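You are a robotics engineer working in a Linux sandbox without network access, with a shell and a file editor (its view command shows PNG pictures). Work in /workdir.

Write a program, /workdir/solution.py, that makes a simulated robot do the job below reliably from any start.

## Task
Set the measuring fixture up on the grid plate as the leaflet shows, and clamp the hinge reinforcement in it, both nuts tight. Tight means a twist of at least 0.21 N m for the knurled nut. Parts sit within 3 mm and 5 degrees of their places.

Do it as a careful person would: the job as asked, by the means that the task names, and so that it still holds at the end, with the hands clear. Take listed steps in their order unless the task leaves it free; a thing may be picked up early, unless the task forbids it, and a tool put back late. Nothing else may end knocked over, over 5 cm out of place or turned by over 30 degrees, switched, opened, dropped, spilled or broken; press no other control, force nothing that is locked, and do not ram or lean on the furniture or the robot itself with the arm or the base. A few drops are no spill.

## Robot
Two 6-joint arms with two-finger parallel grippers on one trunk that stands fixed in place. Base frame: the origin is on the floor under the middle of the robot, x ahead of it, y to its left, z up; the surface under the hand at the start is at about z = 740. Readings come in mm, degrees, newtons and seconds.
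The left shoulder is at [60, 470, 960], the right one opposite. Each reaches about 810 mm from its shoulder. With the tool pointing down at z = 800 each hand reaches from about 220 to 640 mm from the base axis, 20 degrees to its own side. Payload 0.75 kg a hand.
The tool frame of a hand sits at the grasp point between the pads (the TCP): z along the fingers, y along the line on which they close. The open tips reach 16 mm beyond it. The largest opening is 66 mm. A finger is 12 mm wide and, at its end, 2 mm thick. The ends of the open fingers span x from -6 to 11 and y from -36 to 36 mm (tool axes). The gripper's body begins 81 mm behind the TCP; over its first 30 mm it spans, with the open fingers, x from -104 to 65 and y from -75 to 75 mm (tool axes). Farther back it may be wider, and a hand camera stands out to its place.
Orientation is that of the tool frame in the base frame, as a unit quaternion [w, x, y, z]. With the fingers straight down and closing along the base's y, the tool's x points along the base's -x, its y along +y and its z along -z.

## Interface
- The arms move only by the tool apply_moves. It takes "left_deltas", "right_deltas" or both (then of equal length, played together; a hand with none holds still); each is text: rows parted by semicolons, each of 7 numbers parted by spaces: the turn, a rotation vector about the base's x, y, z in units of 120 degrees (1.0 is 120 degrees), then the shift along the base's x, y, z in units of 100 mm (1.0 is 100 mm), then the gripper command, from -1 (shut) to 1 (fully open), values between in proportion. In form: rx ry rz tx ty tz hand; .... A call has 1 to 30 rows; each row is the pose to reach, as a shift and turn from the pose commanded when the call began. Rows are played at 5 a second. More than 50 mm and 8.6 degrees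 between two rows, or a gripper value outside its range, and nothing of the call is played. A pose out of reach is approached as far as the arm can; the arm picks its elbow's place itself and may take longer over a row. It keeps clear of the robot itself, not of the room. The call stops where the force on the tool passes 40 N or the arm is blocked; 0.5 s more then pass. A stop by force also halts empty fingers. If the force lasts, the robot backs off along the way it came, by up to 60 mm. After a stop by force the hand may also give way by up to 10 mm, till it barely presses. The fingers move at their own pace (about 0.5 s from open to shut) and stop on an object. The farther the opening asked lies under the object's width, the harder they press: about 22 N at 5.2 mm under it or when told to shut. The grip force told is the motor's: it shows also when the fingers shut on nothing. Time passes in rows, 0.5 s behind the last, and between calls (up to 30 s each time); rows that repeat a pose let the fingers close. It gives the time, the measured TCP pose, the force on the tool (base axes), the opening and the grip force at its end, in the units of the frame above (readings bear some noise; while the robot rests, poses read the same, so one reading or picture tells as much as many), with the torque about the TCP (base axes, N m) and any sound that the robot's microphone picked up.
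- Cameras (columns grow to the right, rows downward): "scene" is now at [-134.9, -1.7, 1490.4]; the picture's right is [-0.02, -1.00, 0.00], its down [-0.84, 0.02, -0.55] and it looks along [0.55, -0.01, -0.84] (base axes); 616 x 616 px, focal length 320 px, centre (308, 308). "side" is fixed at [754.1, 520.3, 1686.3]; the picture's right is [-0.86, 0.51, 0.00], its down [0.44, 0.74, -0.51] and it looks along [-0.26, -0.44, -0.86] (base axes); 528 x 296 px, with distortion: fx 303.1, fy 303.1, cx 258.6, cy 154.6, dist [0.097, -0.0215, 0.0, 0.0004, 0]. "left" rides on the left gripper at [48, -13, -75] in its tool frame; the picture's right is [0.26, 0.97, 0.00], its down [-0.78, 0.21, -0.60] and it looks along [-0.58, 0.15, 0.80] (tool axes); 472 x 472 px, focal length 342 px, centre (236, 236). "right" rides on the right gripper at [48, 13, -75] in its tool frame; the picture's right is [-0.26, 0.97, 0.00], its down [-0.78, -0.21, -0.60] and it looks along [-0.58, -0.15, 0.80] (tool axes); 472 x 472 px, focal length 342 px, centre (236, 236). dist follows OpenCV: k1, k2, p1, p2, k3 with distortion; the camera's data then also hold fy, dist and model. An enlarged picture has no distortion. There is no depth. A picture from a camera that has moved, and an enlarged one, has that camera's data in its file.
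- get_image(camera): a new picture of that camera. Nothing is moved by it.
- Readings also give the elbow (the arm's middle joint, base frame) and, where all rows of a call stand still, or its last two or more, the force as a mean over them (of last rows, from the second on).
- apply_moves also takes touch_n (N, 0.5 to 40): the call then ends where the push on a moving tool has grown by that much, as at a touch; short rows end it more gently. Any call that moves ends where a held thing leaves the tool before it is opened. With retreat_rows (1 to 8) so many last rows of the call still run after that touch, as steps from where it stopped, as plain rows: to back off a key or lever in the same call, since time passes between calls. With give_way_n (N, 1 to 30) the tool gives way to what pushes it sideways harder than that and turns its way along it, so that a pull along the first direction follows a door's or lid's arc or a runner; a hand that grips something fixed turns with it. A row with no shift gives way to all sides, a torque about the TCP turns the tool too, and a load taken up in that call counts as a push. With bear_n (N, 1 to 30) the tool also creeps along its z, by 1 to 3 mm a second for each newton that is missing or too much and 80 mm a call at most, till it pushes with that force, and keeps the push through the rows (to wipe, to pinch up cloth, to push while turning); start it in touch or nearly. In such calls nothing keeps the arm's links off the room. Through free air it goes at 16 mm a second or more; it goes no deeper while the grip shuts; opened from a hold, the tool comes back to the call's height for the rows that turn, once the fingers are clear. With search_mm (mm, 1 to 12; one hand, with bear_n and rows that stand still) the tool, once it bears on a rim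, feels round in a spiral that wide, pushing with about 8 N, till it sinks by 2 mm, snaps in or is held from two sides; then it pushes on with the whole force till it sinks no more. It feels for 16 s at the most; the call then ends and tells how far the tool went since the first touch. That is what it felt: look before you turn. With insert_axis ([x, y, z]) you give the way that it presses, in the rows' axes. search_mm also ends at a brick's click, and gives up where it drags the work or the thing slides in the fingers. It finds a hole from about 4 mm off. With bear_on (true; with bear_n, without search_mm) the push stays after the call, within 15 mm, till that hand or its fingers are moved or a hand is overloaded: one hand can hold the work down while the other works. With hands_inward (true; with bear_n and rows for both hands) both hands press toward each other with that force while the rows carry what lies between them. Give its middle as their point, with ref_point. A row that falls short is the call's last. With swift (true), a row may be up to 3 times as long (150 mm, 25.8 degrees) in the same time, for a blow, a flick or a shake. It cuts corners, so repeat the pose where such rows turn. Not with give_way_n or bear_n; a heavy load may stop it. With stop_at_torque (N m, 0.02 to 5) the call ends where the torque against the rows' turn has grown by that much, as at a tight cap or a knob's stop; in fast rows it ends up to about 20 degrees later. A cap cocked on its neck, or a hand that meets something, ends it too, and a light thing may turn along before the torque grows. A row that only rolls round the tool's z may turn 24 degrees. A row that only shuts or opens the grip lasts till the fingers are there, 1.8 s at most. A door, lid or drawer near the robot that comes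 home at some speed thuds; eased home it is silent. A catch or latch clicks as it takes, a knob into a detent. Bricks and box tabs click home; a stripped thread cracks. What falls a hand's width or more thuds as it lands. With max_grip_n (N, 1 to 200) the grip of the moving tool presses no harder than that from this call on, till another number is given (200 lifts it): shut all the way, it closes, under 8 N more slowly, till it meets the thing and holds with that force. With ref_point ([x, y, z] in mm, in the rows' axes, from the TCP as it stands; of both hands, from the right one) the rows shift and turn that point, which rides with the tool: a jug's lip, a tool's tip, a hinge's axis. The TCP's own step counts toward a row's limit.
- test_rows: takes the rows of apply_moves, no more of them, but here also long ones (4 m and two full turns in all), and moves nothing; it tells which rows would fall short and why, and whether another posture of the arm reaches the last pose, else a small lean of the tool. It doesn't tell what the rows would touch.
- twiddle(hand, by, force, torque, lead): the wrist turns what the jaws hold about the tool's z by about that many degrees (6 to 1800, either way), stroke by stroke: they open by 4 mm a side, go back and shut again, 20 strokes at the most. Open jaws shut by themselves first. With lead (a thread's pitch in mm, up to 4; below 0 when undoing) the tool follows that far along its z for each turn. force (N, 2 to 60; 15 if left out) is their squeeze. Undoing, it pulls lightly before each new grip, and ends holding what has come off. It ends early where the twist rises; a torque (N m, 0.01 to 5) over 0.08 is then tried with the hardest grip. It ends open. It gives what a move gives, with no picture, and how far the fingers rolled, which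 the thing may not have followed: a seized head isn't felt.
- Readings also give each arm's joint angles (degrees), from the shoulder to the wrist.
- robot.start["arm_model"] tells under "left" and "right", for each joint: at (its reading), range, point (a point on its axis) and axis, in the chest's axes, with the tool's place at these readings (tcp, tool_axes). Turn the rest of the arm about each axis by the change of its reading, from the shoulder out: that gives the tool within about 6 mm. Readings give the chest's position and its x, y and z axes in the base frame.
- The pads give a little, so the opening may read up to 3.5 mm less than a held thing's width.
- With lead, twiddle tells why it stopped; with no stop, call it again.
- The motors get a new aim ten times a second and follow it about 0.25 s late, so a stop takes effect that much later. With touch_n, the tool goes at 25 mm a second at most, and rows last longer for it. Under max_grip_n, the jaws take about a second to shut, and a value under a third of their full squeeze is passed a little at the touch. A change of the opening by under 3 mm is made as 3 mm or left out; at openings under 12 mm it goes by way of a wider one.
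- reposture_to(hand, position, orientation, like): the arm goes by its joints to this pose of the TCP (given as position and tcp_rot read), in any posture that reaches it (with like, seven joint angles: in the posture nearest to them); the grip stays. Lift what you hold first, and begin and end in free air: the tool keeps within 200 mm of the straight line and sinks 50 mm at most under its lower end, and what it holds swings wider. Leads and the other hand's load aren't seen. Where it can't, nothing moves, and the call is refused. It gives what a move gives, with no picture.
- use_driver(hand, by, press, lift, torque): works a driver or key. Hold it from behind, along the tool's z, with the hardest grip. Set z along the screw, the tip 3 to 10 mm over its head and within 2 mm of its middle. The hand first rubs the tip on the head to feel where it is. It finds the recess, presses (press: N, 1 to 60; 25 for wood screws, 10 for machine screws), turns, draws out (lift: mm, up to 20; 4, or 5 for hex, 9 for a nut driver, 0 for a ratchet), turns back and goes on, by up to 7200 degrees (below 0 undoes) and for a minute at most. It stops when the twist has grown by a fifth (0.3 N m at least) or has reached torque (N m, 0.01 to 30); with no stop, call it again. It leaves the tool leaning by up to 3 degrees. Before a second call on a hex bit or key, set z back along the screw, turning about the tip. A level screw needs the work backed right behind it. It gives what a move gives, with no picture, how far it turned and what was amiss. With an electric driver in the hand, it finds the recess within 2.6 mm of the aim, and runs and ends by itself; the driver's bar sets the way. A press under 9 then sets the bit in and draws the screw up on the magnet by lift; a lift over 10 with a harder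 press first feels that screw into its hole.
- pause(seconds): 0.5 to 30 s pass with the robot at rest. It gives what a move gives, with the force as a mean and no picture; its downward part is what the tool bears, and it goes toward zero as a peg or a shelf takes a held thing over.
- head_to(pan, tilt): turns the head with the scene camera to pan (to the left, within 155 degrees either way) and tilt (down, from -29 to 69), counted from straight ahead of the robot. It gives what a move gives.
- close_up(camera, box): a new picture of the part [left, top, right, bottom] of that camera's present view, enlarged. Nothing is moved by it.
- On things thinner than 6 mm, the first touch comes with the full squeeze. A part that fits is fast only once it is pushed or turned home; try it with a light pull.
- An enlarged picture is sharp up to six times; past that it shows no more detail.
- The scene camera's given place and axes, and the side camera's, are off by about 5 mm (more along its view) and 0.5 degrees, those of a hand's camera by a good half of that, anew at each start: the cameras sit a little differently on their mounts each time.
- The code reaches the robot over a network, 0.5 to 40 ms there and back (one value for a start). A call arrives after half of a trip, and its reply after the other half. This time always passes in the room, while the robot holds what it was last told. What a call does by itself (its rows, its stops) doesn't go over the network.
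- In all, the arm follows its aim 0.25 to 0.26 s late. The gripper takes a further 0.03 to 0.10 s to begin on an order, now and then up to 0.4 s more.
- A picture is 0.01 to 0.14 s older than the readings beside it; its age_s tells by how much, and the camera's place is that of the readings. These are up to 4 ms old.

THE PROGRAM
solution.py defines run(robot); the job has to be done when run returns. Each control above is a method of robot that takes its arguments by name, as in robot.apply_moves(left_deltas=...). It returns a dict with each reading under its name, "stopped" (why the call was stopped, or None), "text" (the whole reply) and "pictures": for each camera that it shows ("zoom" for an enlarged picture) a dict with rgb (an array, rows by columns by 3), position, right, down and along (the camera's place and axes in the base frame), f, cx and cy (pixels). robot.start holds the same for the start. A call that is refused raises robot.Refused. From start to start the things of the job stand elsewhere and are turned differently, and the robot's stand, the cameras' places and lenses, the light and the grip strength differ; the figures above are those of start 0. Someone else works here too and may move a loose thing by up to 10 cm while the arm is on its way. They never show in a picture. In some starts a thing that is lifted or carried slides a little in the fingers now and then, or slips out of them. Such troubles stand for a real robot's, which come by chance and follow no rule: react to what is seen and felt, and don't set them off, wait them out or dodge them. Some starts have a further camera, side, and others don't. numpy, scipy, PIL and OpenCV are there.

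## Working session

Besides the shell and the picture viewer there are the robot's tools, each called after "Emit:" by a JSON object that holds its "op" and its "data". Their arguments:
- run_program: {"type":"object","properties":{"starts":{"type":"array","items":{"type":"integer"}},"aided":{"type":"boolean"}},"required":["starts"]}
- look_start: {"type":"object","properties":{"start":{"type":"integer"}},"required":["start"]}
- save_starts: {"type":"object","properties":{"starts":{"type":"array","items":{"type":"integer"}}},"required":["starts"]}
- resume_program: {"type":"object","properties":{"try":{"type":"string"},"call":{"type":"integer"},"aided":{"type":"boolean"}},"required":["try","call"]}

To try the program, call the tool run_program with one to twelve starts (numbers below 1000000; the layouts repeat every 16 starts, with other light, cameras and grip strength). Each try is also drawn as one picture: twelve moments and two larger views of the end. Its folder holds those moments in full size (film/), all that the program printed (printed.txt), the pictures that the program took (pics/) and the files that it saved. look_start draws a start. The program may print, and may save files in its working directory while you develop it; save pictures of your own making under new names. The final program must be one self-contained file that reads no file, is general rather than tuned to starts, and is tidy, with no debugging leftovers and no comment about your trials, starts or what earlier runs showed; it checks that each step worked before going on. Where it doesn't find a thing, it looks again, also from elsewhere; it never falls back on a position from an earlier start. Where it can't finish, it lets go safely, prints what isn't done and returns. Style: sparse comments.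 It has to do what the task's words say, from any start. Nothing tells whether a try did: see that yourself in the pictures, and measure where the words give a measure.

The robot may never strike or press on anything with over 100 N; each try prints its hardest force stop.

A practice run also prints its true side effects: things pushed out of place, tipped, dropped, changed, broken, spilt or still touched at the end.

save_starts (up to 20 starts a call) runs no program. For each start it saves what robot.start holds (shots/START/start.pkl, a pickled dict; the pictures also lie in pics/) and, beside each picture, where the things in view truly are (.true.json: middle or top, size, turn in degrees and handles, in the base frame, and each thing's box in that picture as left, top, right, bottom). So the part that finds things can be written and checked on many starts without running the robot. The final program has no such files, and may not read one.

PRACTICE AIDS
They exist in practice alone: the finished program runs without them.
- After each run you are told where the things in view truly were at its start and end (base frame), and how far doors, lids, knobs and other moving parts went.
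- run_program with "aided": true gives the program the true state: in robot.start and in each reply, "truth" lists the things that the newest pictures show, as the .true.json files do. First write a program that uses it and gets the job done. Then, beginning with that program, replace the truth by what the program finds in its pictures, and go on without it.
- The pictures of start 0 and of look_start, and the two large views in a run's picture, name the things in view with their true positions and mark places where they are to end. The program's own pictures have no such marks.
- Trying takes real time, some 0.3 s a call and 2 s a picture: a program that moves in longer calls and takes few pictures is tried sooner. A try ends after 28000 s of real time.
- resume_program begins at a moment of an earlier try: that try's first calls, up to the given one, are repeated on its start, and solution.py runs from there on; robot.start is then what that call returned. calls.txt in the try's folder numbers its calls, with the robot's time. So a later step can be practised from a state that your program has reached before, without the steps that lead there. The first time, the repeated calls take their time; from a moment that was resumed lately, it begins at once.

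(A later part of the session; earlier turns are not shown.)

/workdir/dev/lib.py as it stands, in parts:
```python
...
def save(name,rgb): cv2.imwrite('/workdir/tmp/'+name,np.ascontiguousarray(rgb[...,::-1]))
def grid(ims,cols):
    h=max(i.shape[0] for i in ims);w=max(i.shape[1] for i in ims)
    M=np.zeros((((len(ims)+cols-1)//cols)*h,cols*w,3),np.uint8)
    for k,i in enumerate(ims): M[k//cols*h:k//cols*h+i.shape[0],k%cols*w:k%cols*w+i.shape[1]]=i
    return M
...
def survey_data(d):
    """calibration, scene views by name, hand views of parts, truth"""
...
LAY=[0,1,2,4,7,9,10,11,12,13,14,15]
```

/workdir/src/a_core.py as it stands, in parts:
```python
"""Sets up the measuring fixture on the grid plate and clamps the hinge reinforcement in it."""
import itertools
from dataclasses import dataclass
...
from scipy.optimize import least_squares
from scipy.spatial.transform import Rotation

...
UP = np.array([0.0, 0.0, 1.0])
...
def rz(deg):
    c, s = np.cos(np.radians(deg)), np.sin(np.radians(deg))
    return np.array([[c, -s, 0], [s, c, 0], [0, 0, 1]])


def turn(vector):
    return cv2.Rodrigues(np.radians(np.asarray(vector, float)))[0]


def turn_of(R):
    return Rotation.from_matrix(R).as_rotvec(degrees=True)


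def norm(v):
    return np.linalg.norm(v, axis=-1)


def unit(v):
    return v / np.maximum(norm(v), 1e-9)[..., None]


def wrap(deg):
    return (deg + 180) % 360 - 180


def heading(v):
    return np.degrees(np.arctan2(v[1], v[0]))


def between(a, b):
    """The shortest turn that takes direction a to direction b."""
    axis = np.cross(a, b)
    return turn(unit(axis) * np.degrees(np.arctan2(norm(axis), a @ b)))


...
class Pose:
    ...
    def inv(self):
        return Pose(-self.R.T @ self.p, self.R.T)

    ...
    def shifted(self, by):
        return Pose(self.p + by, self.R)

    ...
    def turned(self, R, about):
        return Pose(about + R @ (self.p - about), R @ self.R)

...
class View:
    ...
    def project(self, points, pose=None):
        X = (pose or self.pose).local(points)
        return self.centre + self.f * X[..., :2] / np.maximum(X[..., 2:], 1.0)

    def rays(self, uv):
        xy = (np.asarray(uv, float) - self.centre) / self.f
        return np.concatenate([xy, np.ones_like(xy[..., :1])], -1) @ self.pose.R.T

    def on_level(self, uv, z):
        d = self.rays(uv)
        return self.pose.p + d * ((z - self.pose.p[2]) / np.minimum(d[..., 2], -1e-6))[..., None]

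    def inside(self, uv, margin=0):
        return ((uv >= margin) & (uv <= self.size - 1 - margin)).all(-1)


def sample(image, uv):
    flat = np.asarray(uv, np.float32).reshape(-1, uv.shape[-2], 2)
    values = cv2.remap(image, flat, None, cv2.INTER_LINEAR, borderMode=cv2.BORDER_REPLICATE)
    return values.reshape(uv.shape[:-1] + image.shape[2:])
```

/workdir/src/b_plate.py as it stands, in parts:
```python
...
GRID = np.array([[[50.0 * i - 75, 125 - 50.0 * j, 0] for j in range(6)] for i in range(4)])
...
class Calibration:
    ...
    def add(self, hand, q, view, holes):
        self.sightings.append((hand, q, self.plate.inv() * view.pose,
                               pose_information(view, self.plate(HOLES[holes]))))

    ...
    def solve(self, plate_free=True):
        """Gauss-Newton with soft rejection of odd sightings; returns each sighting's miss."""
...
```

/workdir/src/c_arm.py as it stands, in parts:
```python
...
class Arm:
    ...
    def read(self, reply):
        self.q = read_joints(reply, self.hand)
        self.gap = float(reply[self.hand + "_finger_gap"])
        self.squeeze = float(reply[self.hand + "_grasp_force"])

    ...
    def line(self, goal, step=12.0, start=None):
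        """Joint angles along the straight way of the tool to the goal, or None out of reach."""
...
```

View /workdir/tmp/a.png

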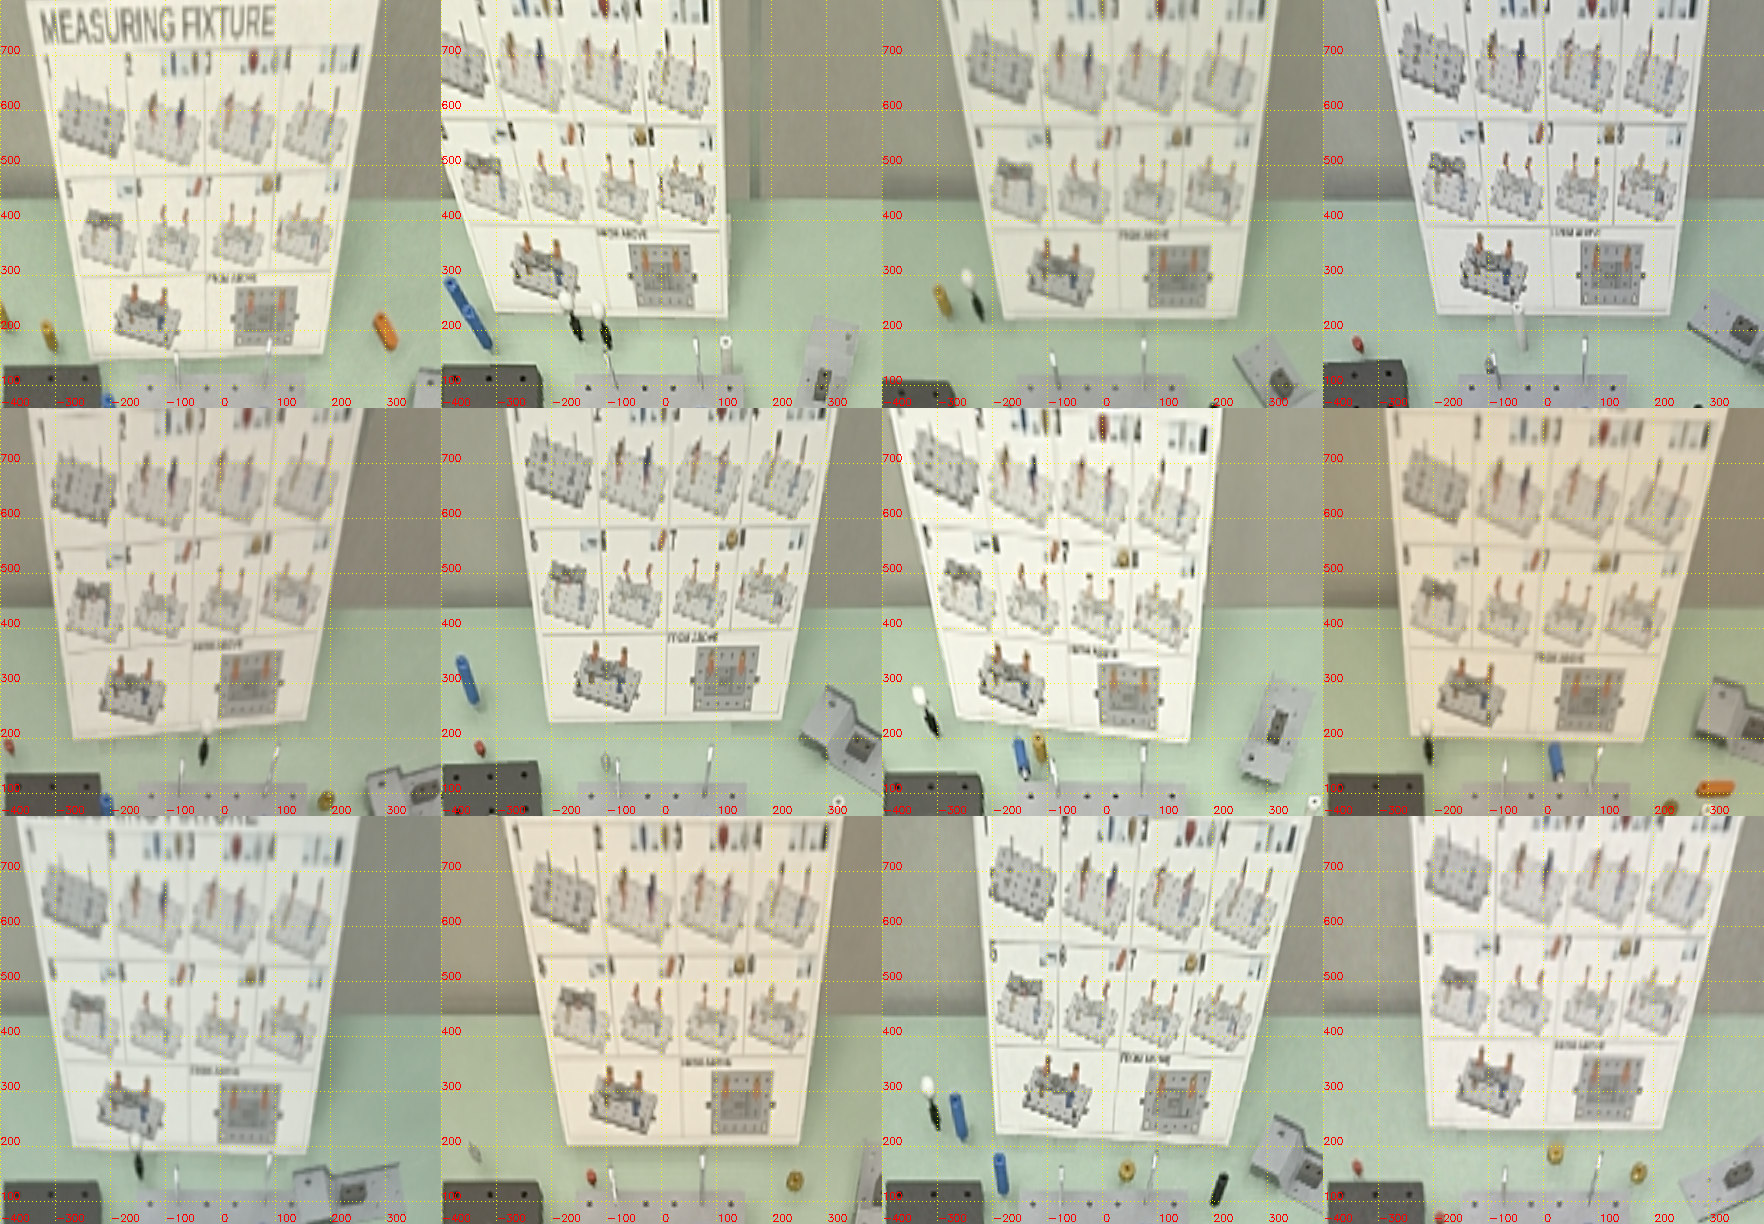

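```bash
cd /workdir; sed -i 's/^from scipy.spatial.transform import Rotation/from scipy.spatial import ConvexHull\nfrom scipy.spatial.transform import Rotation/' src/a_core.py; cat > src/d_shapes.py <<'E'


# ---------------------------------------------------------------- the shapes of things

def circle(radius, centre=(0, 0, 0), count=24, start=0.0, end=360.0):
    a = np.radians(np.linspace(start, end, count + 1))
    return np.column_stack([radius * np.cos(a), radius * np.sin(a), 0 * a]) + centre


def box(xs, ys, zs):
    return np.array(list(itertools.product(xs, ys, zs)), float)


def loop(*corners):
    return np.array(corners + corners[:1], float)


def along(line, step):
    """Evenly spaced points on a polyline, and its direction at each."""
    ends = np.r_[0, np.cumsum(norm(np.diff(line, axis=0)))]
    count = max(1, round(ends[-1] / step))
    at = (np.arange(count) + 0.5) * ends[-1] / count
    points = np.column_stack([np.interp(at, ends, column) for column in line.T])
    return points, unit(np.diff(line, axis=0))[np.searchsorted(ends, at) - 1]


class Solid:
    """The convex hull of some corners."""

    def __init__(self, corners, colour="grey"):
        hull = ConvexHull(corners)
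        planes = np.unique(hull.equations.round(4), axis=0)
        self.normals, self.offsets = planes[:, :3].T, planes[:, 3]
        self.corners, self.colour = hull.points[hull.vertices], colour
        self.facets = hull.points[hull.simplices]

    def distance(self, points):
        return (points @ self.normals + self.offsets).max(-1)

    def blocks(self, points, eye, grow):
        start = points @ self.normals + self.offsets - grow
        slope = eye @ self.normals + self.offsets - grow - start
        crossing = -start / np.where(abs(slope) < 1e-9, 1e-9, slope)
        return np.where(slope < 0, crossing, 0).max(1).clip(0) < np.where(slope >= 0, crossing, 1).min(1)

    def skin(self, step):
        """Points all over its surface, about step apart."""
        points = []
        for facet in self.facets:
            n = int(np.ceil(2 * norm(facet - np.roll(facet, 1, 0)).max() / step))
            i, j = np.triu_indices(n + 1)
            points.append(np.column_stack([i, j - i, n - j]) @ facet / n)
        points = np.vstack(points)
        points = points[np.argsort(-((points @ self.normals + self.offsets) > -0.01).sum(1), kind="stable")]
        return points[np.unique(np.floor(points / step), axis=0, return_index=True)[1]]


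class Shape:
    def __init__(self, name, solids, lines=(), step=1.5):
        self.name, self.solids, self.step = name, solids, step
        self.corners = np.vstack([solid.corners for solid in solids])
        self.middle = (self.corners.min(0) + self.corners.max(0)) / 2
        self.size = norm(self.corners - self.middle).max()
        self.height = self.corners[:, 2].max()
        self.creases = [along(line, step) for line in lines]
        skins = [solid.skin(3 * step) for solid in solids]
        self.skin = np.vstack(skins)
        self.colours = np.repeat([solid.colour for solid in solids], [len(skin) for skin in skins])

    def edges(self, eye):
        return self.creases

    def distance(self, points):
        return np.min([solid.distance(points) for solid in self.solids], axis=0)

    def blocks(self, points, eye, grow=-0.2):
        return np.any([solid.blocks(points, eye, grow) for solid in self.solids], axis=0)


class Turned(Shape):
    """A body of revolution: pieces of (colour, [(radius, height), ...]), a ball and bores."""

    def __init__(self, name, pieces, rims=(), ball=None):
        solids = [Solid(np.vstack([circle(r, UP * z)[1:] for r, z in profile]), colour) for colour, profile in pieces]
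        self.flanks = [pair for _, profile in pieces for pair in zip(profile, profile[1:])]
        self.ball = ball
        if ball:
            solids.append(Solid(np.vstack([circle(ball[0] * np.cos(a), UP * (ball[1] + ball[0] * np.sin(a)), 12)[1:]
                                           for a in np.radians(np.linspace(-80, 80, 9))]), "white"))
        ends = [profile[k] for _, profile in pieces for k in (0, -1)]
        super().__init__(name, solids, [circle(r, UP * z, 48) for r, z in ends + list(rims)], 1.0)

    def edges(self, eye):
        lines, away = [], np.hypot(eye[0], eye[1])
        for (r0, z0), (r1, z1) in self.flanks:
            cosine = (r0 + (r1 - r0) * (eye[2] - z0) / (z1 - z0)) / away
            for side in (1, -1) if abs(cosine) < 1 else ():
                out = rz(heading(eye) + side * np.degrees(np.arccos(cosine)))[:, 0]
                lines.append(np.array([out * r0 + UP * z0, out * r1 + UP * z1]))
        if self.ball:
            radius, to_eye = self.ball[0], eye - UP * self.ball[1]
            sine = radius / norm(to_eye)
            rim = circle(radius * np.sqrt(1 - sine ** 2), UP * radius * sine, 48)
            lines.append(rim @ between(UP, unit(to_eye)).T + UP * self.ball[1])
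        return self.creases + [along(line, 0.7 * self.step) for line in lines]


def column(name, colour, top):
    return Turned(name, [("grey", [(3.5, 0), (5, 1.5), (5, 14)]), (colour, [(11, 14), (11, top)])], [(5.4, top)])


def sleeve(name, colour, radius, top):
    return Turned(name, [(colour, [(radius, 0), (radius, top)])], [(4.4, top), (4.4, 0)])


def clamp_finger():
    """Its hole is on the z axis, and it points along -x."""
    rims = [np.vstack([circle(11, UP * z, 12, -90, 90), circle(11, (-46, 0, z), 12, 90, 270), [[0, -11, z]]])
            for z in (0, 10)]
    return Shape("clamp finger", [Solid(np.vstack(rims), "orange")], rims + [circle(4.5, UP * z) for z in (0, 10)])


def hinge_reinforcement():
    """In the plate's axes when it is in place; z counts from the underside of its low part."""
    bends = [(100, 0), (-25, 0), (-45, 20), (-100, 20)]
    solids = [Solid([(x, y, z + dz) for x in xs for y, z in pair for dz in (0, top)])
              for pair in zip(bends, bends[1:]) for xs, top in (((-43, 43), 2), ((-43, -41), 10))]
    block = [np.vstack([circle(3, (9 * a, 6 + 19 * b, z), 3, start, start + 90)
                        for a, b, start in ((1, 1, 0), (-1, 1, 90), (-1, -1, 180), (1, -1, 270))] + [[[12, 25, z]]])
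             for z in (2, 18)]
    lines = [np.array([(x, y, z + dz) for y, z in bends], float) for x, dz in ((43, 0), (43, 2), (-43, 0), (-43, 10))]
    lines += [np.array([(-43, y, z + dz), (43, y, z + dz)], float) for y, z in bends[::3] for dz in (0, 2)]
    slot = np.vstack([circle(5.3, (-25, -73.5, 22), 12, 0, 180), circle(5.3, (-25, -76.5, 22), 12, 180, 360)])
    lines += block + [slot, circle(5.3, (-25, 75, 2))] + [circle(3.8, (0, y, 18)) for y in (-5, 17)]
    return Shape("hinge reinforcement", solids + [Solid(np.vstack(block), "dark")], lines, 2.0)


def rack(name, xs, ys, border):
    corners = box((-border[0], border[0]), (-border[1], border[1]), (0, 22))
    lines = [loop(*corners[[k, k + 2, k + 6, k + 4]]) for k in (0, 1)]
    return Shape(name, [Solid(corners, "dark")], lines + [circle(5.8, (x, y, 22)) for x in xs for y in ys], 3.0)


GOLD, BLUE = column("gold column", "gold", 44), column("blue column", "blue", 64)
PAD = Turned("rest pad", [("red", [(2.5, 0), (4, 1.5), (4, 10)]), ("red", [(9, 10), (9, 20)])])
PIN = Turned("locating pin", [("grey", [(2.5, 0), (4, 1.5), (4, 10)]), ("grey", [(9, 10), (9, 20)]),
                              ("grey", [(5, 20), (5, 23), (1.5, 33)])])
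SPHERE = Turned("reference sphere", [("black", [(3.5, 0), (5, 1.5), (5, 14)]), ("black", [(9, 14), (9, 32)]),
                                     ("black", [(4, 32), (4, 48)])], ball=(12.5, 59))
BLACK_SPACER, WHITE_SPACER = sleeve("black spacer", "black", 10, 42), sleeve("white spacer", "white", 10, 62)
NUT = sleeve("knurled nut", "gold", 14, 16)
FINGER, HINGE = clamp_finger(), hinge_reinforcement()
RACKS = {rack("wide rack", (-30, 30), (-60, 0, 60), (55, 85)): (60, 300),
         rack("narrow rack", (0,), (-75, -25, 25, 75), (20, 95)): (-70, 300)}
LEAFLET = Shape("leaflet", [Solid(np.vstack([box((0, 120), (-210, 210), (0,)), box((100,), (-210, 210), (280,))]),
                                  "white")], [loop((0, -210, 0), (0, 210, 0), (100, 210, 280), (100, -210, 280))], 8.0)
STUDS = {"left": GRID[3, 1] + UP * 62, "right": GRID[3, 4] + UP * 82}
PLATE = Shape("plate", [Solid(box((-100, 100), (-150, 150), (-20, 0))), Solid(box((-11, 11), (-172, 172), (-20, -8)))],
              step=30.0)
STUD = Turned("stud", [("grey", [(4, -82), (4, 0)])])


@dataclass(eq=False)
class Thing:
    shape: Shape
    pose: Pose
    score: float = 1.0
    placed: bool = False

    @property
    def middle(self):
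        return self.pose(self.shape.middle)

    def distance(self, points):
        return self.shape.distance(self.pose.local(points))
E
cat > src/e_fit.py <<'E'


# ---------------------------------------------------------------- fitting shapes to pictures

def chip(view, centre, radius, scale):
    """The part of a view around a point, at no more than scale pixels a mm."""
    has = view.f / max(view.pose.local(centre)[2], 20)
    middle = view.project(centre)
    low = np.clip(middle - 1.25 * radius * has, 0, view.size - 16).astype(int)
    high = np.clip(middle + 1.25 * radius * has, low + 16, view.size).astype(int)
    small = copy.copy(view)
    small.rgb = view.rgb[low[1]:high[1], low[0]:high[0]].astype(np.float32)
    factor = min(1.0, scale / has)
    if factor < 1:
        small.rgb = cv2.resize(small.rgb, None, fx=factor, fy=factor, interpolation=cv2.INTER_AREA)
    small.f, small.centre = view.f * factor, (view.centre - low + 0.5) * factor - 0.5
    small.size, small.scale = np.array(small.rgb.shape[1::-1]), has * factor
    smooth = cv2.GaussianBlur(small.rgb, (0, 0), 0.8)
    small.slopes = [cv2.Sobel(smooth, cv2.CV_32F, 1 - k, k, scale=0.125) for k in (0, 1)]
    gx, gy = small.slopes
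    xx, yy, xy = (gx * gx).sum(2), (gy * gy).sum(2), (gx * gy).sum(2)
    small.noise = 2.2 * np.sqrt(np.percentile(xx + yy, 40)) + 0.3
    small.field = np.dstack([xx - yy, 2 * xy]) / (xx + yy + small.noise ** 2)[..., None]
    return small


def hidden(points, eye, things):
    out = np.zeros(len(points), bool)
    for thing in things:
        out |= thing.shape.blocks(thing.pose.local(points), thing.pose.local(eye), 0.0 if thing.placed else 0.7)
    return out


def outline(shape, pose, view, hiding=()):
    """The edge points that show, their pixels and normals there, and the share that is not hidden."""
    eye = pose.local(view.pose.p)
    points, tangents = (np.vstack(part) for part in zip(*shape.edges(eye)))
    facing = ~shape.blocks(points, eye)
    points, tangents = pose(points[facing]), tangents[facing] @ pose.R.T
    uv = view.project(points)
    shows = view.inside(uv, 3) & ~hidden(points, view.pose.p, hiding)
    run = unit(view.project(points + 0.1 * tangents) - uv)
    return points[shows], uv[shows], (run[:, ::-1] * [1, -1])[shows], shows.mean()


def doubled(normals):
    return np.column_stack([normals[:, 0] ** 2 - normals[:, 1] ** 2, 2 * normals[:, 0] * normals[:, 1]])


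def slide(shape, pose, view, reach, hiding=(), level=True):
    """Shifts a pose by up to reach mm to where its outline best meets the edges: (score, pose)."""
    _, uv, normals, _ = outline(shape, pose, view, hiding)
    if len(uv) < 20:
        return 0.0, pose
    r = int(reach * view.scale) + 1
    low = uv.min(0).astype(int) - 1
    width, height = uv.max(0).astype(int) - low + 3
    template = np.zeros((height, width, 2), np.float32)
    np.add.at(template, tuple((np.round(uv).astype(int) - low).T[::-1]), doubled(normals) / len(uv))
    field = np.pad(view.field, ((r, r), (r, r), (0, 0)))[low[1]:low[1] + height + 2 * r, low[0]:low[0] + width + 2 * r]
    _, score, _, shift = cv2.minMaxLoc(cv2.matchTemplate(np.ascontiguousarray(field), template, cv2.TM_CCORR))
    middle = pose(shape.middle)
    pixel = view.project(middle) + shift - r
    to = view.on_level(pixel, middle[2]) if level else view.pose.p + view.rays(pixel) * view.pose.local(middle)[2]
    return score, pose.shifted(to - middle)


def nearest_edges(view, uv, normals, reach):
    """How far along each normal the nearest good edge lies (pixels), and how good it is."""
    steps = np.arange(-reach - 1, reach + 1.01, 0.5)
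    places = uv[:, None] + normals[:, None] * steps[:, None]
    gx, gy = (sample(slope, places) for slope in view.slopes)
    across = norm(gx * normals[:, None, :1] + gy * normals[:, None, 1:])
    clear = across ** 2 / ((gx ** 2 + gy ** 2).sum(2) + view.noise ** 2)
    peak = (across[:, 1:-1] >= across[:, :-2]) & (across[:, 1:-1] >= across[:, 2:])
    merit = peak * (clear ** 3 * across ** 0.3 * np.exp(-(steps / reach) ** 2))[:, 1:-1]
    rows, k = np.arange(len(uv)), merit.argmax(1) + 1
    a, b, c = (across[rows, k + d] for d in (-1, 0, 1))
    offsets = steps[k] + 0.25 * np.clip((c - a) / np.maximum(2 * b - a - c, 1e-6), -1, 1)
    return offsets, np.clip(2.5 * clear[rows, k] - 1, 0, 1) * (merit.max(1) > 0)


def refine(shape, pose, views, spread, hiding=(), prior=None, axes=np.eye(3), pivot=None):
    """Fits a pose to the views' edges; spread is the prior's doubt along and about the axes.

    Returns the pose, the share of the outline that meets an edge, and the fit's covariance."""
    prior, spread = prior or pose, np.array(spread, float)
    pivot = shape.middle if pivot is None else pivot
    for reach in (2.0, 1.4, 1.0, 0.7, 0.5, 0.5):
        x = np.r_[(pose(pivot) - prior(pivot)) @ axes, turn_of(pose.R @ prior.R.T) @ axes]
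        H, g, met = np.diag(spread ** -2), -x / spread ** 2, []
        for view in views:
            points, uv, normals, _ = outline(shape, pose, view, hiding)
            if len(uv) < 12:
                continue
            offsets, good = nearest_edges(view, uv, normals, max(1.5, round(reach * view.scale)))
            local = view.pose.local(points)
            push = np.column_stack([normals, -(normals * local[:, :2]).sum(1) / local[:, 2]])
            push = (push * view.f / local[:, 2:]) @ view.pose.R.T
            J = np.hstack([push @ axes, np.radians(np.cross(points - pose(pivot), push)) @ axes])
            doubt = 0.35 + 0.05 * view.scale
            weights = good / (1 + (offsets / max(doubt, 0.5 * (reach - 0.4) * view.scale)) ** 2) ** 2 / (2 * doubt) ** 2
            H, g = H + J.T @ (weights[:, None] * J), g + J.T @ (weights * offsets)
            met.append(good * np.exp(-(offsets / (2.2 * doubt)) ** 2))
        if not met:
            return pose, 0.0, np.diag(spread ** 2)
        step = np.linalg.solve(H, g)
        pose = pose.turned(turn(axes @ step[3:]), pose(pivot)).shifted(axes @ step[:3])
    return pose, float(np.concatenate(met).mean()), np.linalg.inv(H)
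E
sed -i 's/^import itertools/import copy\nimport itertools/' src/a_core.py
cat >> dev/lib.py <<'E'
KIND={'gold':GOLD,'blue':BLUE,'pad':PAD,'pin':PIN,'sphere':SPHERE,'black':BLACK_SPACER,'white':WHITE_SPACER,'nut':NUT,'finger':FINGER,'hinge':HINGE}
def kind(name): return [v for k,v in KIND.items() if k in name][0]
def overlay(v,things,size=400,hiding=(),flip=True,gam=.75):
    k=size/max(v.size); im=cv2.resize((255*(np.clip(v.rgb,0,255)/255.)**gam).astype(np.uint8),None,fx=k,fy=k,interpolation=cv2.INTER_CUBIC)
    for t in things:
        for u in outline(t.shape,t.pose,v,hiding)[1]: cv2.circle(im,tuple(int(x) for x in np.round(((u+.5)*k-.5)*8)),5,(255,0,255),-1,cv2.LINE_AA,3)
    return np.ascontiguousarray(im[::-1,::-1] if flip else im)
def label(im,s): cv2.putText(im,s,(3,14),0,.45,(0,0,0),3); cv2.putText(im,s,(3,14),0,.45,(255,255,0),1); return im
E
cd dev; cat > f1.py <<'E'
from lib import *
import time
ims={}
for d in LAY:
    cal,S,H,T=survey_data(d)
    for v in H:
        if v.info[0]!='part': continue
        t=v.info[3]; sh=kind(t['name'])
        if t['tilt']>10: continue
        X=np.array(t['centre']); t0=time.time()
        c=chip(v,X,sh.size+14,1.6); best=(0,None)
        for yaw in ([0] if isinstance(sh,Turned) else t['yaw']+np.array([0,90,180,270])):
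            p=Pose([0,0,0],rz(yaw)); p.p=X-p(sh.middle); p.p[2]=t['foot_top_z'][0]
            best=max(best,slide(sh,p,c,10),key=lambda b:b[0])
        if best[1] is None: continue
        f=chip(v,best[1](sh.middle),sh.size+4,5); p,s,C=refine(sh,best[1],[f],[3,3,3,.3,.3,3])
        print(d,sh.name,'%.2f %.2f'%(best[0],s),p(sh.middle)-X,np.sqrt(np.diag(C))[:3],'yaw',round(wrap(p.yaw-t['yaw'])),'%.2fs'%(time.time()-t0))
        ims.setdefault(sh.name,[]).append(label(overlay(f,[Thing(sh,p)],380),'%s %.2f'%(d,s)))
save('a.png',grid([i for k in ims for i in ims[k][:2]][:20],5))
E
python3 f1.py
```

```text
0 blue column 0.80 0.80 [ 3.46 -4.32  0.56] [0.09 0.04 0.24] yaw 121 0.03s
0 rest pad 0.87 0.82 [ 2.19 -4.15 -1.26] [0.24 0.23 0.47] yaw -127 0.01s
0 reference sphere 0.72 0.72 [ 3.8  -2.31 -0.75] [0.1  0.07 0.32] yaw 102 0.03s
0 gold column 0.82 0.81 [ 5.38 -6.03 -1.07] [0.18 0.05 0.17] yaw -30 0.02s
0 black spacer 0.93 0.88 [ 0.32 -3.04 -0.9 ] [0.08 0.04 0.26] yaw 140 0.02s
0 clamp finger 0.90 0.93 [-0.63 -6.41 -0.22] [0.21 0.04 0.25] yaw 89 0.02s
0 hinge reinforcement 0.57 0.49 [-2.73 -4.96 -1.01] [0.11 0.1  0.32] yaw 89 0.05s
0 clamp finger 0.97 0.93 [-0.14 -4.54  0.11] [0.06 0.03 0.24] yaw 89 0.03s
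1 locating pin 0.65 0.81 [ 1.11 -4.04 -0.45] [0.14 0.03 0.42] yaw -1 0.02s
1 blue column 0.84 0.83 [ 2.45 -7.11 -0.53] [0.15 0.02 0.14] yaw -49 0.03s
1 black spacer 0.94 0.94 [-1.64 -4.21 -0.63] [0.06 0.06 0.26] yaw -73 0.02s
1 hinge reinforcement 0.44 0.43 [ 1.72 -4.78 -2.66] [0.46 0.13 0.29] yaw 90 0.05s
1 knurled nut 0.85 0.54 [-4.27 -4.8   0.05] [0.11 0.04 0.43] yaw -94 0.01s
1 clamp finger 0.95 0.96 [-3.58 -3.23 -0.01] [0.06 0.05 0.2 ] yaw 90 0.03s
1 clamp finger 0.94 0.95 [-3.18 -4.15  0.11] [0.05 0.05 0.21] yaw 90 0.03s
2 locating pin 0.64 0.79 [ 1.47  1.77 -0.34] [0.58 0.27 0.37] yaw 25 0.02s
2 hinge reinforcement 0.79 0.74 [ 0.84 -0.17 -0.06] [0.17 0.09 0.13] yaw 90 0.06s
7 blue column 0.81 0.82 [ 4.1  -1.62 -0.63] [0.13 0.09 0.15] yaw 27 0.03s
7 locating pin 0.66 0.74 [ 3.35 -1.11 -0.2 ] [0.13 0.07 0.42] yaw -178 0.02s
7 reference sphere 0.69 0.67 [ 3.86 -1.41 -0.59] [0.09 0.07 0.32] yaw -143 0.03s
7 rest pad 0.85 0.79 [ 4.44 -1.32 -0.92] [0.41 0.12 0.41] yaw 106 0.01s
7 clamp finger 0.97 0.97 [ 4.13 -1.72 -0.04] [0.06 0.05 0.2 ] yaw 90 0.03s
7 gold column 0.88 0.78 [ 3.79 -0.85 -1.16] [0.09 0.05 0.26] yaw -138 0.02s
7 locating pin 0.59 0.77 [ 3.54 -1.6  -0.05] [0.13 0.07 0.41] yaw 143 0.02s
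7 white spacer 0.84 0.86 [ 4.06 -1.01  0.46] [0.09 0.02 0.25] yaw 33 0.02s
9 locating pin 0.48 0.76 [6.07 1.32 0.22] [0.13 0.05 0.42] yaw -49 0.02s
9 rest pad 0.96 0.84 [ 6.14  1.65 -1.09] [0.16 0.06 0.45] yaw -88 0.01s
9 black spacer 0.92 0.92 [ 7.22  1.84 -1.07] [0.08 0.05 0.26] yaw 11 0.02s
9 clamp finger 0.91 0.75 [ 6.4   0.9  -0.01] [0.08 0.05 0.27] yaw 90 0.03s
9 knurled nut 0.76 0.52 [ 7.94  1.95 -2.61] [0.13 0.08 0.46] yaw -117 0.01s
9 clamp finger 0.93 0.91 [6.62 1.29 0.04] [0.09 0.04 0.26] yaw 90 0.02s
10 locating pin 0.58 0.81 [ 0.48 -3.05 -0.51] [0.13 0.04 0.44] yaw -100 0.02s
10 rest pad 0.90 0.82 [ 2.62 -5.25 -1.18] [0.31 0.09 0.48] yaw -150 0.01s
10 reference sphere 0.81 0.77 [ 2.62 -4.01 -0.97] [0.09 0.06 0.29] yaw 175 0.03s
10 white spacer 0.88 0.90 [-4.64 -4.73 -0.55] [0.08 0.02 0.27] yaw 130 0.02s
10 clamp finger 0.96 0.95 [-3.94 -2.43  0.39] [0.07 0.04 0.22] yaw 90 0.03s
10 clamp finger 0.91 0.93 [-4.73 -4.33  0.21] [0.06 0.04 0.25] yaw 90 0.03s
10 knurled nut 0.79 0.65 [-2.6  -4.61 -0.26] [0.1  0.05 0.35] yaw 102 0.01s
11 rest pad 0.93 0.85 [ 5.14 -4.45 -1.25] [0.16 0.09 0.46] yaw -118 0.01s
11 locating pin 0.48 0.69 [ 4.28 -3.68 -0.31] [0.14 0.1  0.47] yaw -137 0.02s
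11 rest pad 0.93 0.83 [ 5.63 -3.35 -1.44] [0.16 0.1  0.47] yaw 167 0.01s
11 gold column 0.79 0.78 [ 6.29 -3.78 -0.7 ] [0.1  0.04 0.26] yaw 118 0.02s
12 reference sphere 0.78 0.79 [-1.26  0.82 -1.05] [0.08 0.03 0.24] yaw -12 0.03s
12 blue column 0.89 0.69 [-1.68  2.14 -1.1 ] [0.07 0.04 0.23] yaw -48 0.03s
12 reference sphere 0.64 0.65 [ 0.31  2.46 -0.58] [0.18 0.09 0.13] yaw 146 0.03s
12 black spacer 0.95 0.93 [ 2.36  0.99 -1.02] [0.07 0.04 0.26] yaw -23 0.02s
12 clamp finger 0.97 0.91 [ 3.65  2.36 -0.03] [0.07 0.04 0.27] yaw 90 0.02s
12 hinge reinforcement 0.57 0.41 [ 2.41  1.92 -0.71] [0.22 0.09 0.32] yaw 90 0.05s
12 white spacer 0.90 0.86 [ 2.92  0.84 -0.24] [0.09 0.02 0.27] yaw 163 0.02s
14 locating pin 0.75 0.88 [ 5.24 -2.31 -0.2 ] [0.56 0.12 0.32] yaw -68 0.02s
14 locating pin 0.58 0.69 [ 4.2  -2.19  0.74] [0.36 0.37 0.37] yaw 172 0.02s
14 hinge reinforcement 0.72 0.72 [ 2.95 -3.26 -1.  ] [0.19 0.09 0.15] yaw 90 0.06s
15 blue column 0.90 0.76 [-0.63 -3.91 -1.2 ] [0.08 0.03 0.23] yaw -86 0.03s
15 blue column 0.89 0.82 [ 0.05 -4.84 -1.28] [0.12 0.04 0.18] yaw 5 0.03s
15 rest pad 0.82 0.74 [-1.17 -5.29 -1.69] [0.41 0.29 0.47] yaw 65 0.01s
15 gold column 0.91 0.78 [-1.98 -4.41 -1.34] [0.07 0.06 0.26] yaw -59 0.02s
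15 clamp finger 0.96 0.80 [-3.38 -3.86 -0.4 ] [0.06 0.04 0.24] yaw 90 0.03s
15 white spacer 0.67 0.72 [-3.18 -3.14 -0.46] [0.08 0.04 0.27] yaw 40 0.02s
15 black spacer 0.92 0.92 [-5.25 -4.49 -0.69] [0.06 0.05 0.25] yaw -160 0.02s
15 knurled nut 0.76 0.53 [-0.8  -5.77 -3.28] [0.26 0.05 0.28] yaw -85 0.01s
```

View /workdir/tmp/a.png

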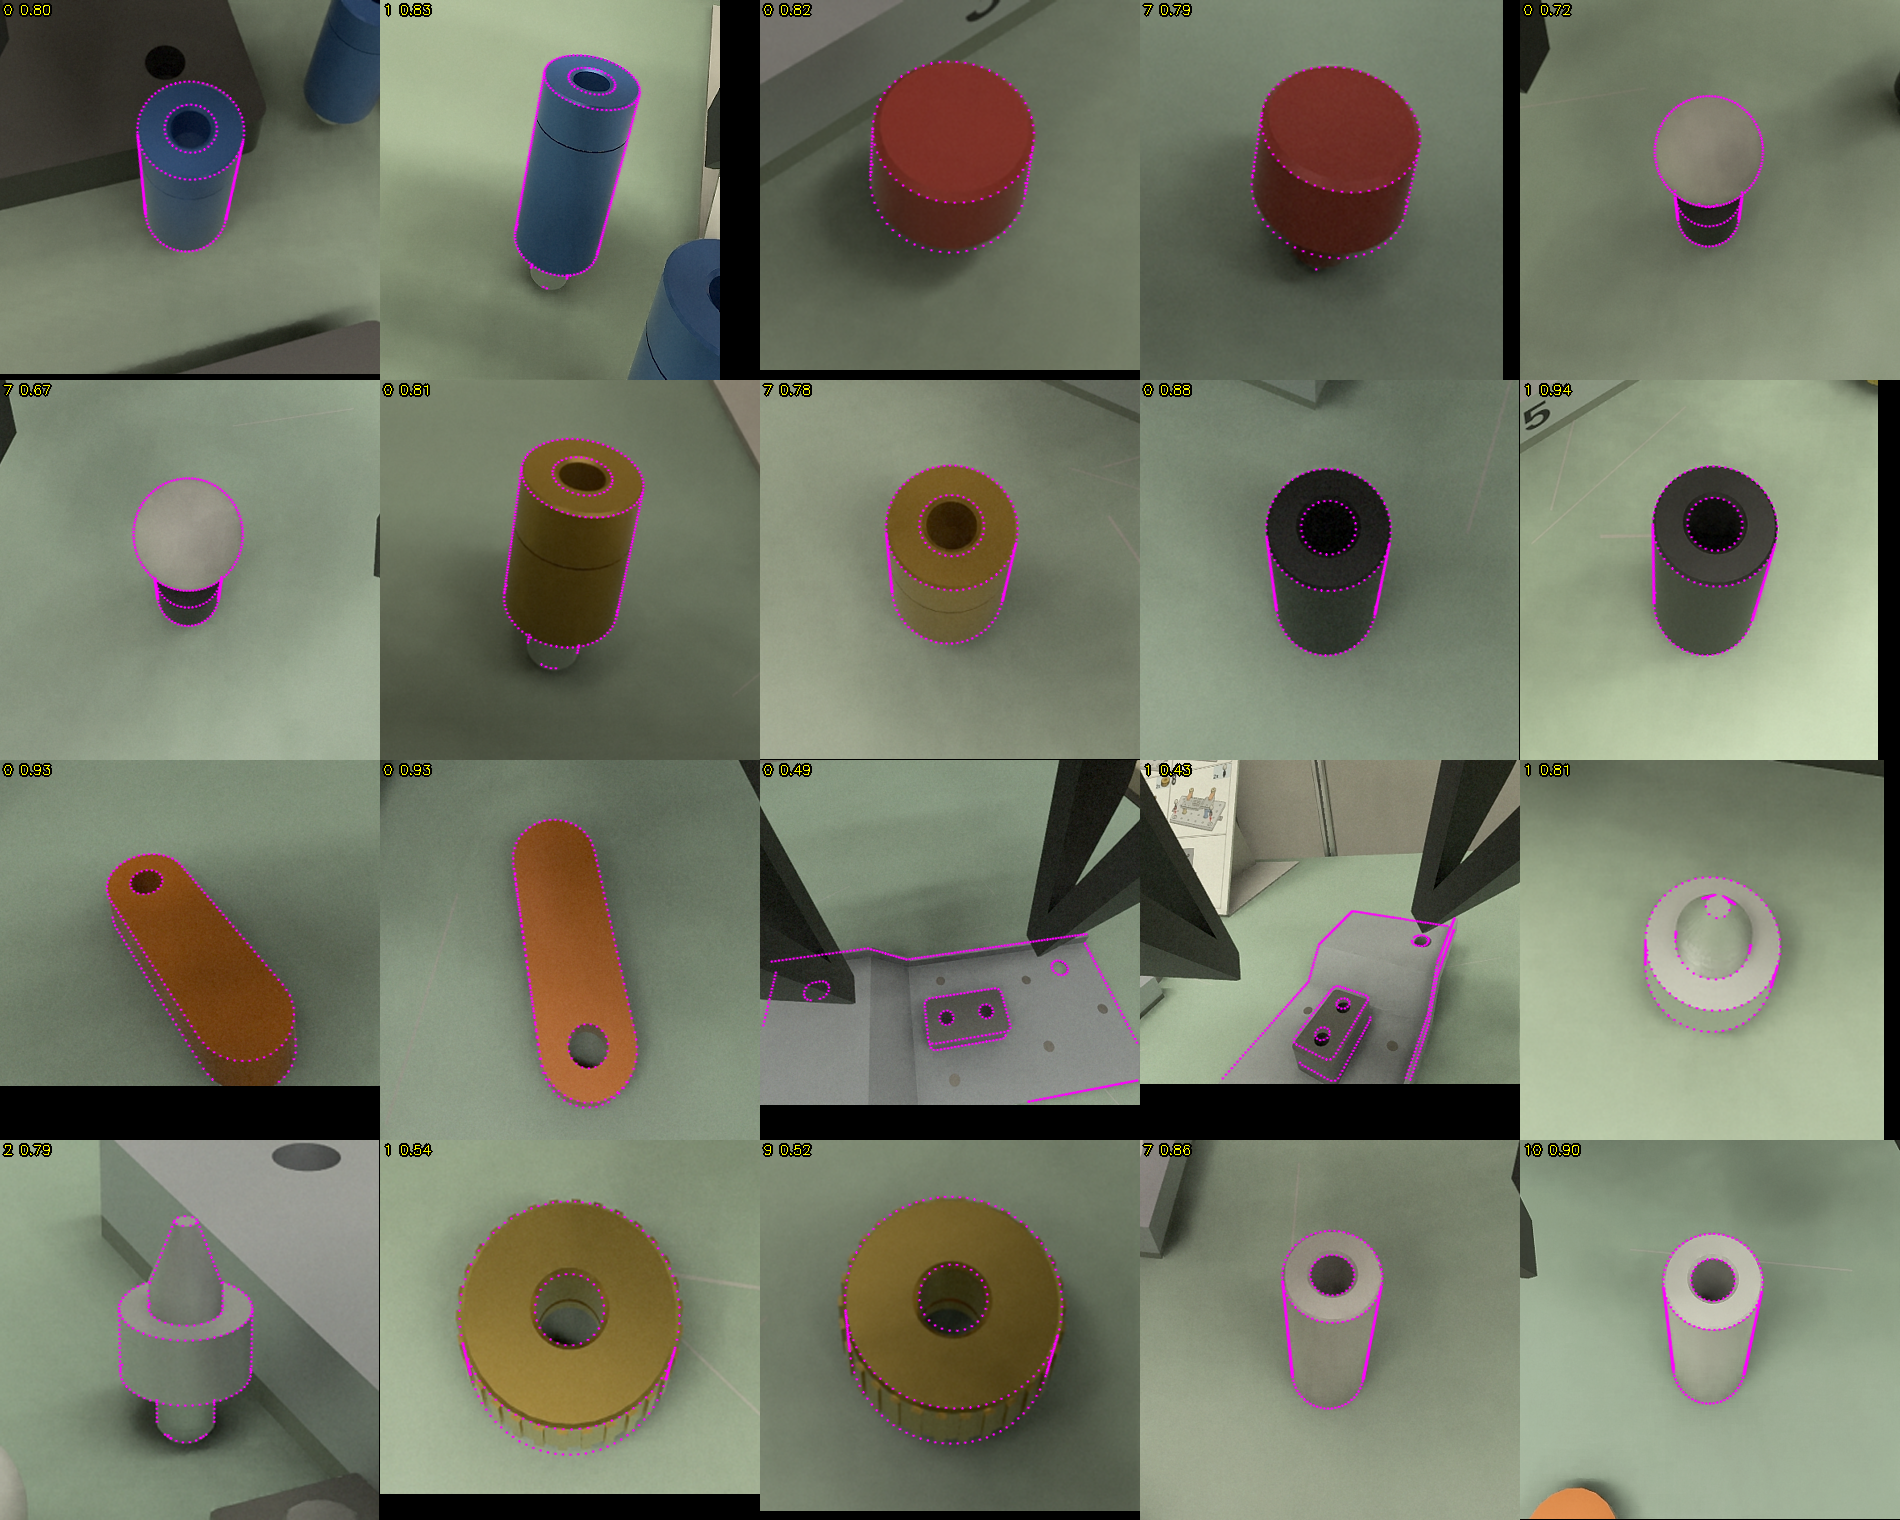

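```bash
cd /workdir; python3 - <<'E'
s=open('src/d_shapes.py').read()
a=s.index("class Shape:"); b=s.index("def clamp_finger")
s=s[:a]+'''class Shape:
    def __init__(self, name, solids, lines=(), step=1.5):
        self.name, self.solids, self.step = name, solids, step
        self.corners = np.vstack([solid.corners for solid in solids])
        self.middle = (self.corners.min(0) + self.corners.max(0)) / 2
        self.size = norm(self.corners - self.middle).max()
        self.height = self.corners[:, 2].max()
        self.lines = [along(line, step) for line in lines]
        skins = [solid.skin(3 * step) for solid in solids]
        self.skin = np.vstack(skins)
        self.colours = np.repeat([solid.colour for solid in solids], [len(skin) for skin in skins])

    def edges(self, eye):
        """Points on its edges, their directions, and how far each can be trusted."""
        return [(points, runs, np.ones(len(points))) for points, runs in self.lines]

    def distance(self, points):
        return np.min([solid.distance(points) for solid in self.solids], axis=0)

    def blocks(self, points, eye, grow=-0.2):
        return np.any([solid.blocks(points, eye, grow) for solid in self.solids], axis=0)


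class Turned(Shape):
    """A body of revolution: pieces of (colour, [(radius, height), ...]), bores of (radius, height), a ball."""

    def __init__(self, name, pieces, bores=(), ball=None):
        solids = [Solid(np.vstack([circle(r, UP * z)[1:] for r, z in profile]), colour) for colour, profile in pieces]
        if ball:
            solids.append(Solid(np.vstack([circle(ball[0] * np.cos(a), UP * (ball[1] + ball[0] * np.sin(a)), 12)[1:]
                                           for a in np.radians(np.linspace(-80, 80, 9))]), "white"))
        super().__init__(name, solids, [circle(r, UP * z, 48) for r, z in bores], 1.0)
        self.ball, self.flanks, self.rims = ball, [], []
        for _, profile in pieces:
            self.flanks += [pair for pair in zip(profile, profile[1:]) if pair[1][1] - pair[0][1] > 1.2]
            runs = unit(np.diff([(0, profile[0][1]), *profile, (0, profile[-1][1])], axis=0))
            for (r, z), pair in zip(profile, zip(runs, runs[1:])):
                points, tangents = along(circle(r, UP * z, 48), self.step)
                faces = [unit(points * [1, 1, 0]) * dz - UP * dr for dr, dz in pair]
                self.rims.append((points, tangents, faces, 0.7 if pair[0] @ pair[1] < 0.3 else 0.15))

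    def edges(self, eye):
        lines = []
        for (r0, z0), (r1, z1) in self.flanks:
            cosine = (r0 + (r1 - r0) * (eye[2] - z0) / (z1 - z0)) / np.hypot(eye[0], eye[1])
            for side in (1, -1) if abs(cosine) < 1 else ():
                out = rz(heading(eye) + side * np.degrees(np.arccos(cosine)))[:, 0]
                lines.append(np.array([out * r0 + UP * z0, out * r1 + UP * z1]))
        if self.ball:
            radius, to_eye = self.ball[0], eye - UP * self.ball[1]
            sine = radius / norm(to_eye)
            rim = circle(radius * np.sqrt(1 - sine ** 2), UP * radius * sine, 48)
            lines.append(rim @ between(UP, unit(to_eye)).T + UP * self.ball[1])
        edges = [(points, runs, np.ones(len(points))) for points, runs in (along(line, self.step) for line in lines)]
        for points, runs, faces, crease in self.rims:
            shown = sum(((eye - points) * face).sum(1) > 0 for face in faces)
            edges.append((points[shown > 0], runs[shown > 0], np.where(shown == 1, 1.0, crease)[shown > 0]))
        return edges + [(points, runs, 0.3 * trust) for points, runs, trust in super().edges(eye)]


def drum(radius, low, high, below=0.0, above=0.0):
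    """The profile of a cylinder with chamfered ends."""
    return ([(radius - below, low)] * (below > 0) + [(radius, low + below), (radius, high - above)]
            + [(radius - above, high)] * (above > 0))


def column(name, colour, top):
    return Turned(name, [("grey", drum(5, 0, 14, 1.5)), (colour, drum(11, 14, top, 0, 0.8))], [(4.4, top - 1)])


def sleeve(name, colour, radius, top, chamfer):
    return Turned(name, [(colour, drum(radius, 0, top, chamfer, chamfer))], [(4.4, top - 0.8), (4.4, 0.8)])


'''+s[b:]
a=s.index("PAD = Turned"); b=s.index("FINGER, HINGE =")
s=s[:a]+'''PAD = Turned("rest pad", [("red", drum(4, 0, 10, 1.5)), ("red", drum(9, 10, 20, 0, 0.8))])
PIN = Turned("locating pin", [("grey", drum(4, 0, 10, 1.5)), ("grey", drum(9, 10, 20)),
                              ("grey", [(5, 20), (5, 23), (1.5, 33)])])
SPHERE = Turned("reference sphere", [("black", drum(5, 0, 14, 1.5)), ("black", drum(9, 14, 32, 0, 1)),
                                     ("black", drum(4, 32, 48))], ball=(12.5, 59))
BLACK_SPACER, WHITE_SPACER = sleeve("black spacer", "black", 10, 42, 0.5), sleeve("white spacer", "white", 10, 62, 0.5)
NUT = sleeve("knurled nut", "gold", 14, 16, 0.8)
'''+s[b:]
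open('src/d_shapes.py','w').write(s)
s=open('src/e_fit.py').read()
s=s.replace('''their pixels and normals there, and the share that is not hidden."""''','''their pixels and normals there, and the trust in each."""''')
s=s.replace("points, tangents = (np.vstack(part) for part in zip(*shape.edges(eye)))","points, tangents, trust = (np.concatenate(part) for part in zip(*shape.edges(eye)))")
s=s.replace("[shows], shows.mean()","[shows], trust[facing][shows]")
s=s.replace("_, uv, normals, _ = outline(shape, pose, view, hiding)","_, uv, normals, trust = outline(shape, pose, view, hiding)")
s=s.replace("doubled(normals) / len(uv))","doubled(normals) * trust[:, None] / trust.sum())")
s=s.replace("points, uv, normals, _ = outline(shape, pose, view, hiding)","points, uv, normals, trust = outline(shape, pose, view, hiding)")
s=s.replace("weights = good / (1 + (offsets / max(doubt, 0.5 * (reach - 0.4) * view.scale)) ** 2) ** 2 / (2 * doubt) ** 2","soft = max(doubt, 0.5 * (reach - 0.4) * view.scale)\n            weights = trust * good / (2 * doubt * (1 + (offsets / soft) ** 2)) ** 2")
s=s.replace("met.append(good * np.exp(-(offsets / (2.2 * doubt)) ** 2))","met.append([trust @ (good * np.exp(-(offsets / (2.2 * doubt)) ** 2)), trust.sum()])")
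s=s.replace("float(np.concatenate(met).mean())","np.divide(*np.sum(met, axis=0))")
open('src/e_fit.py','w').write(s)
E
cd dev; cat > f2.py <<'E'
from lib import *
from scipy.optimize import minimize
D={}
for d in LAY:
    cal,S,H,T=survey_data(d)
    for v in H:
        if v.info[0]!='part' or v.info[3]['tilt']>10: continue
        t=v.info[3]; sh=kind(t['name']); X=np.array(t['centre'])
        if not isinstance(sh,Turned): continue
        p=Pose([X[0],X[1],t['foot_top_z'][0]]); p=slide(sh,p,chip(v,X,sh.size+14,1.6),10)[1]
        f=chip(v,p(sh.middle),sh.size+4,8); p=refine(sh,p,[f],[3,3,.1,.1,.1,1])[0]; D.setdefault(sh.name,[]).append((f,p))
ims=[]
for name,L in D.items():
    sh=kind(name); z=[];sc=[]
    for f,p in L: q,s,C=refine(sh,p,[f],[3,3,5,.1,.1,1]); z.append(q.p[2]-round(p.p[2],-1)); sc.append(s)
    print(name,np.array(z),np.array(sc))
    L.sort(key=lambda a:abs(unit(a[0].pose.p-a[1].p)[2]))
    f,p=L[0]; im=side(f,p.p,(-16,16),(735,815),10,5); ims.append(im)
    for so in sh.solids:
        for r,zz in np.unique(np.c_[norm(so.corners[:,:2]),so.corners[:,2]].round(2),axis=0): pass
    ims.append(overlay(f,[Thing(sh,p)],640))
save('a.png',grid(ims[1::2],4))
pickle.dump({k:[(f.__dict__|{'pose':(f.pose.p,f.pose.R)},p.p) for f,p in L] for k,L in D.items()},open('/workdir/tmp/chips.pkl','wb'))
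E
python3 f2.py; cd ..; python3 -c "
import cv2
a=cv2.imread('tmp/a.png'); cv2.imwrite('tmp/a.png',cv2.resize(a,None,fx=.75,fy=.75,interpolation=cv2.INTER_AREA))"
```

```text
blue column [ 1.2   0.55  0.3  -0.22 -0.29 -0.25] [0.89 0.87 0.89 0.73 0.78 0.8 ]
rest pad [ 0.01  0.44  0.24  0.44  0.09 -0.02 -0.2 ] [0.89 0.86 0.88 0.88 0.9  0.87 0.83]
reference sphere [-0.4  -0.31 -0.47 -0.63 -0.22] [0.75 0.72 0.81 0.86 0.66]
gold column [ 0.36 -0.    0.31 -0.17] [0.85 0.75 0.86 0.78]
black spacer [-0.29 -0.09 -0.48 -0.49 -0.19] [0.93 0.96 0.93 0.93 0.95]
locating pin [0.18 0.11 0.44 0.48 0.84 0.38 0.34 0.31 0.25] [0.8  0.77 0.72 0.72 0.76 0.74 0.65 0.86 0.67]
knurled nut [ 0.51 -0.96 -0.06 -0.35] [0.45 0.45 0.6  0.42]
white spacer [ 0.87 -0.25  0.21  0.13] [0.86 0.88 0.82 0.7 ]
```

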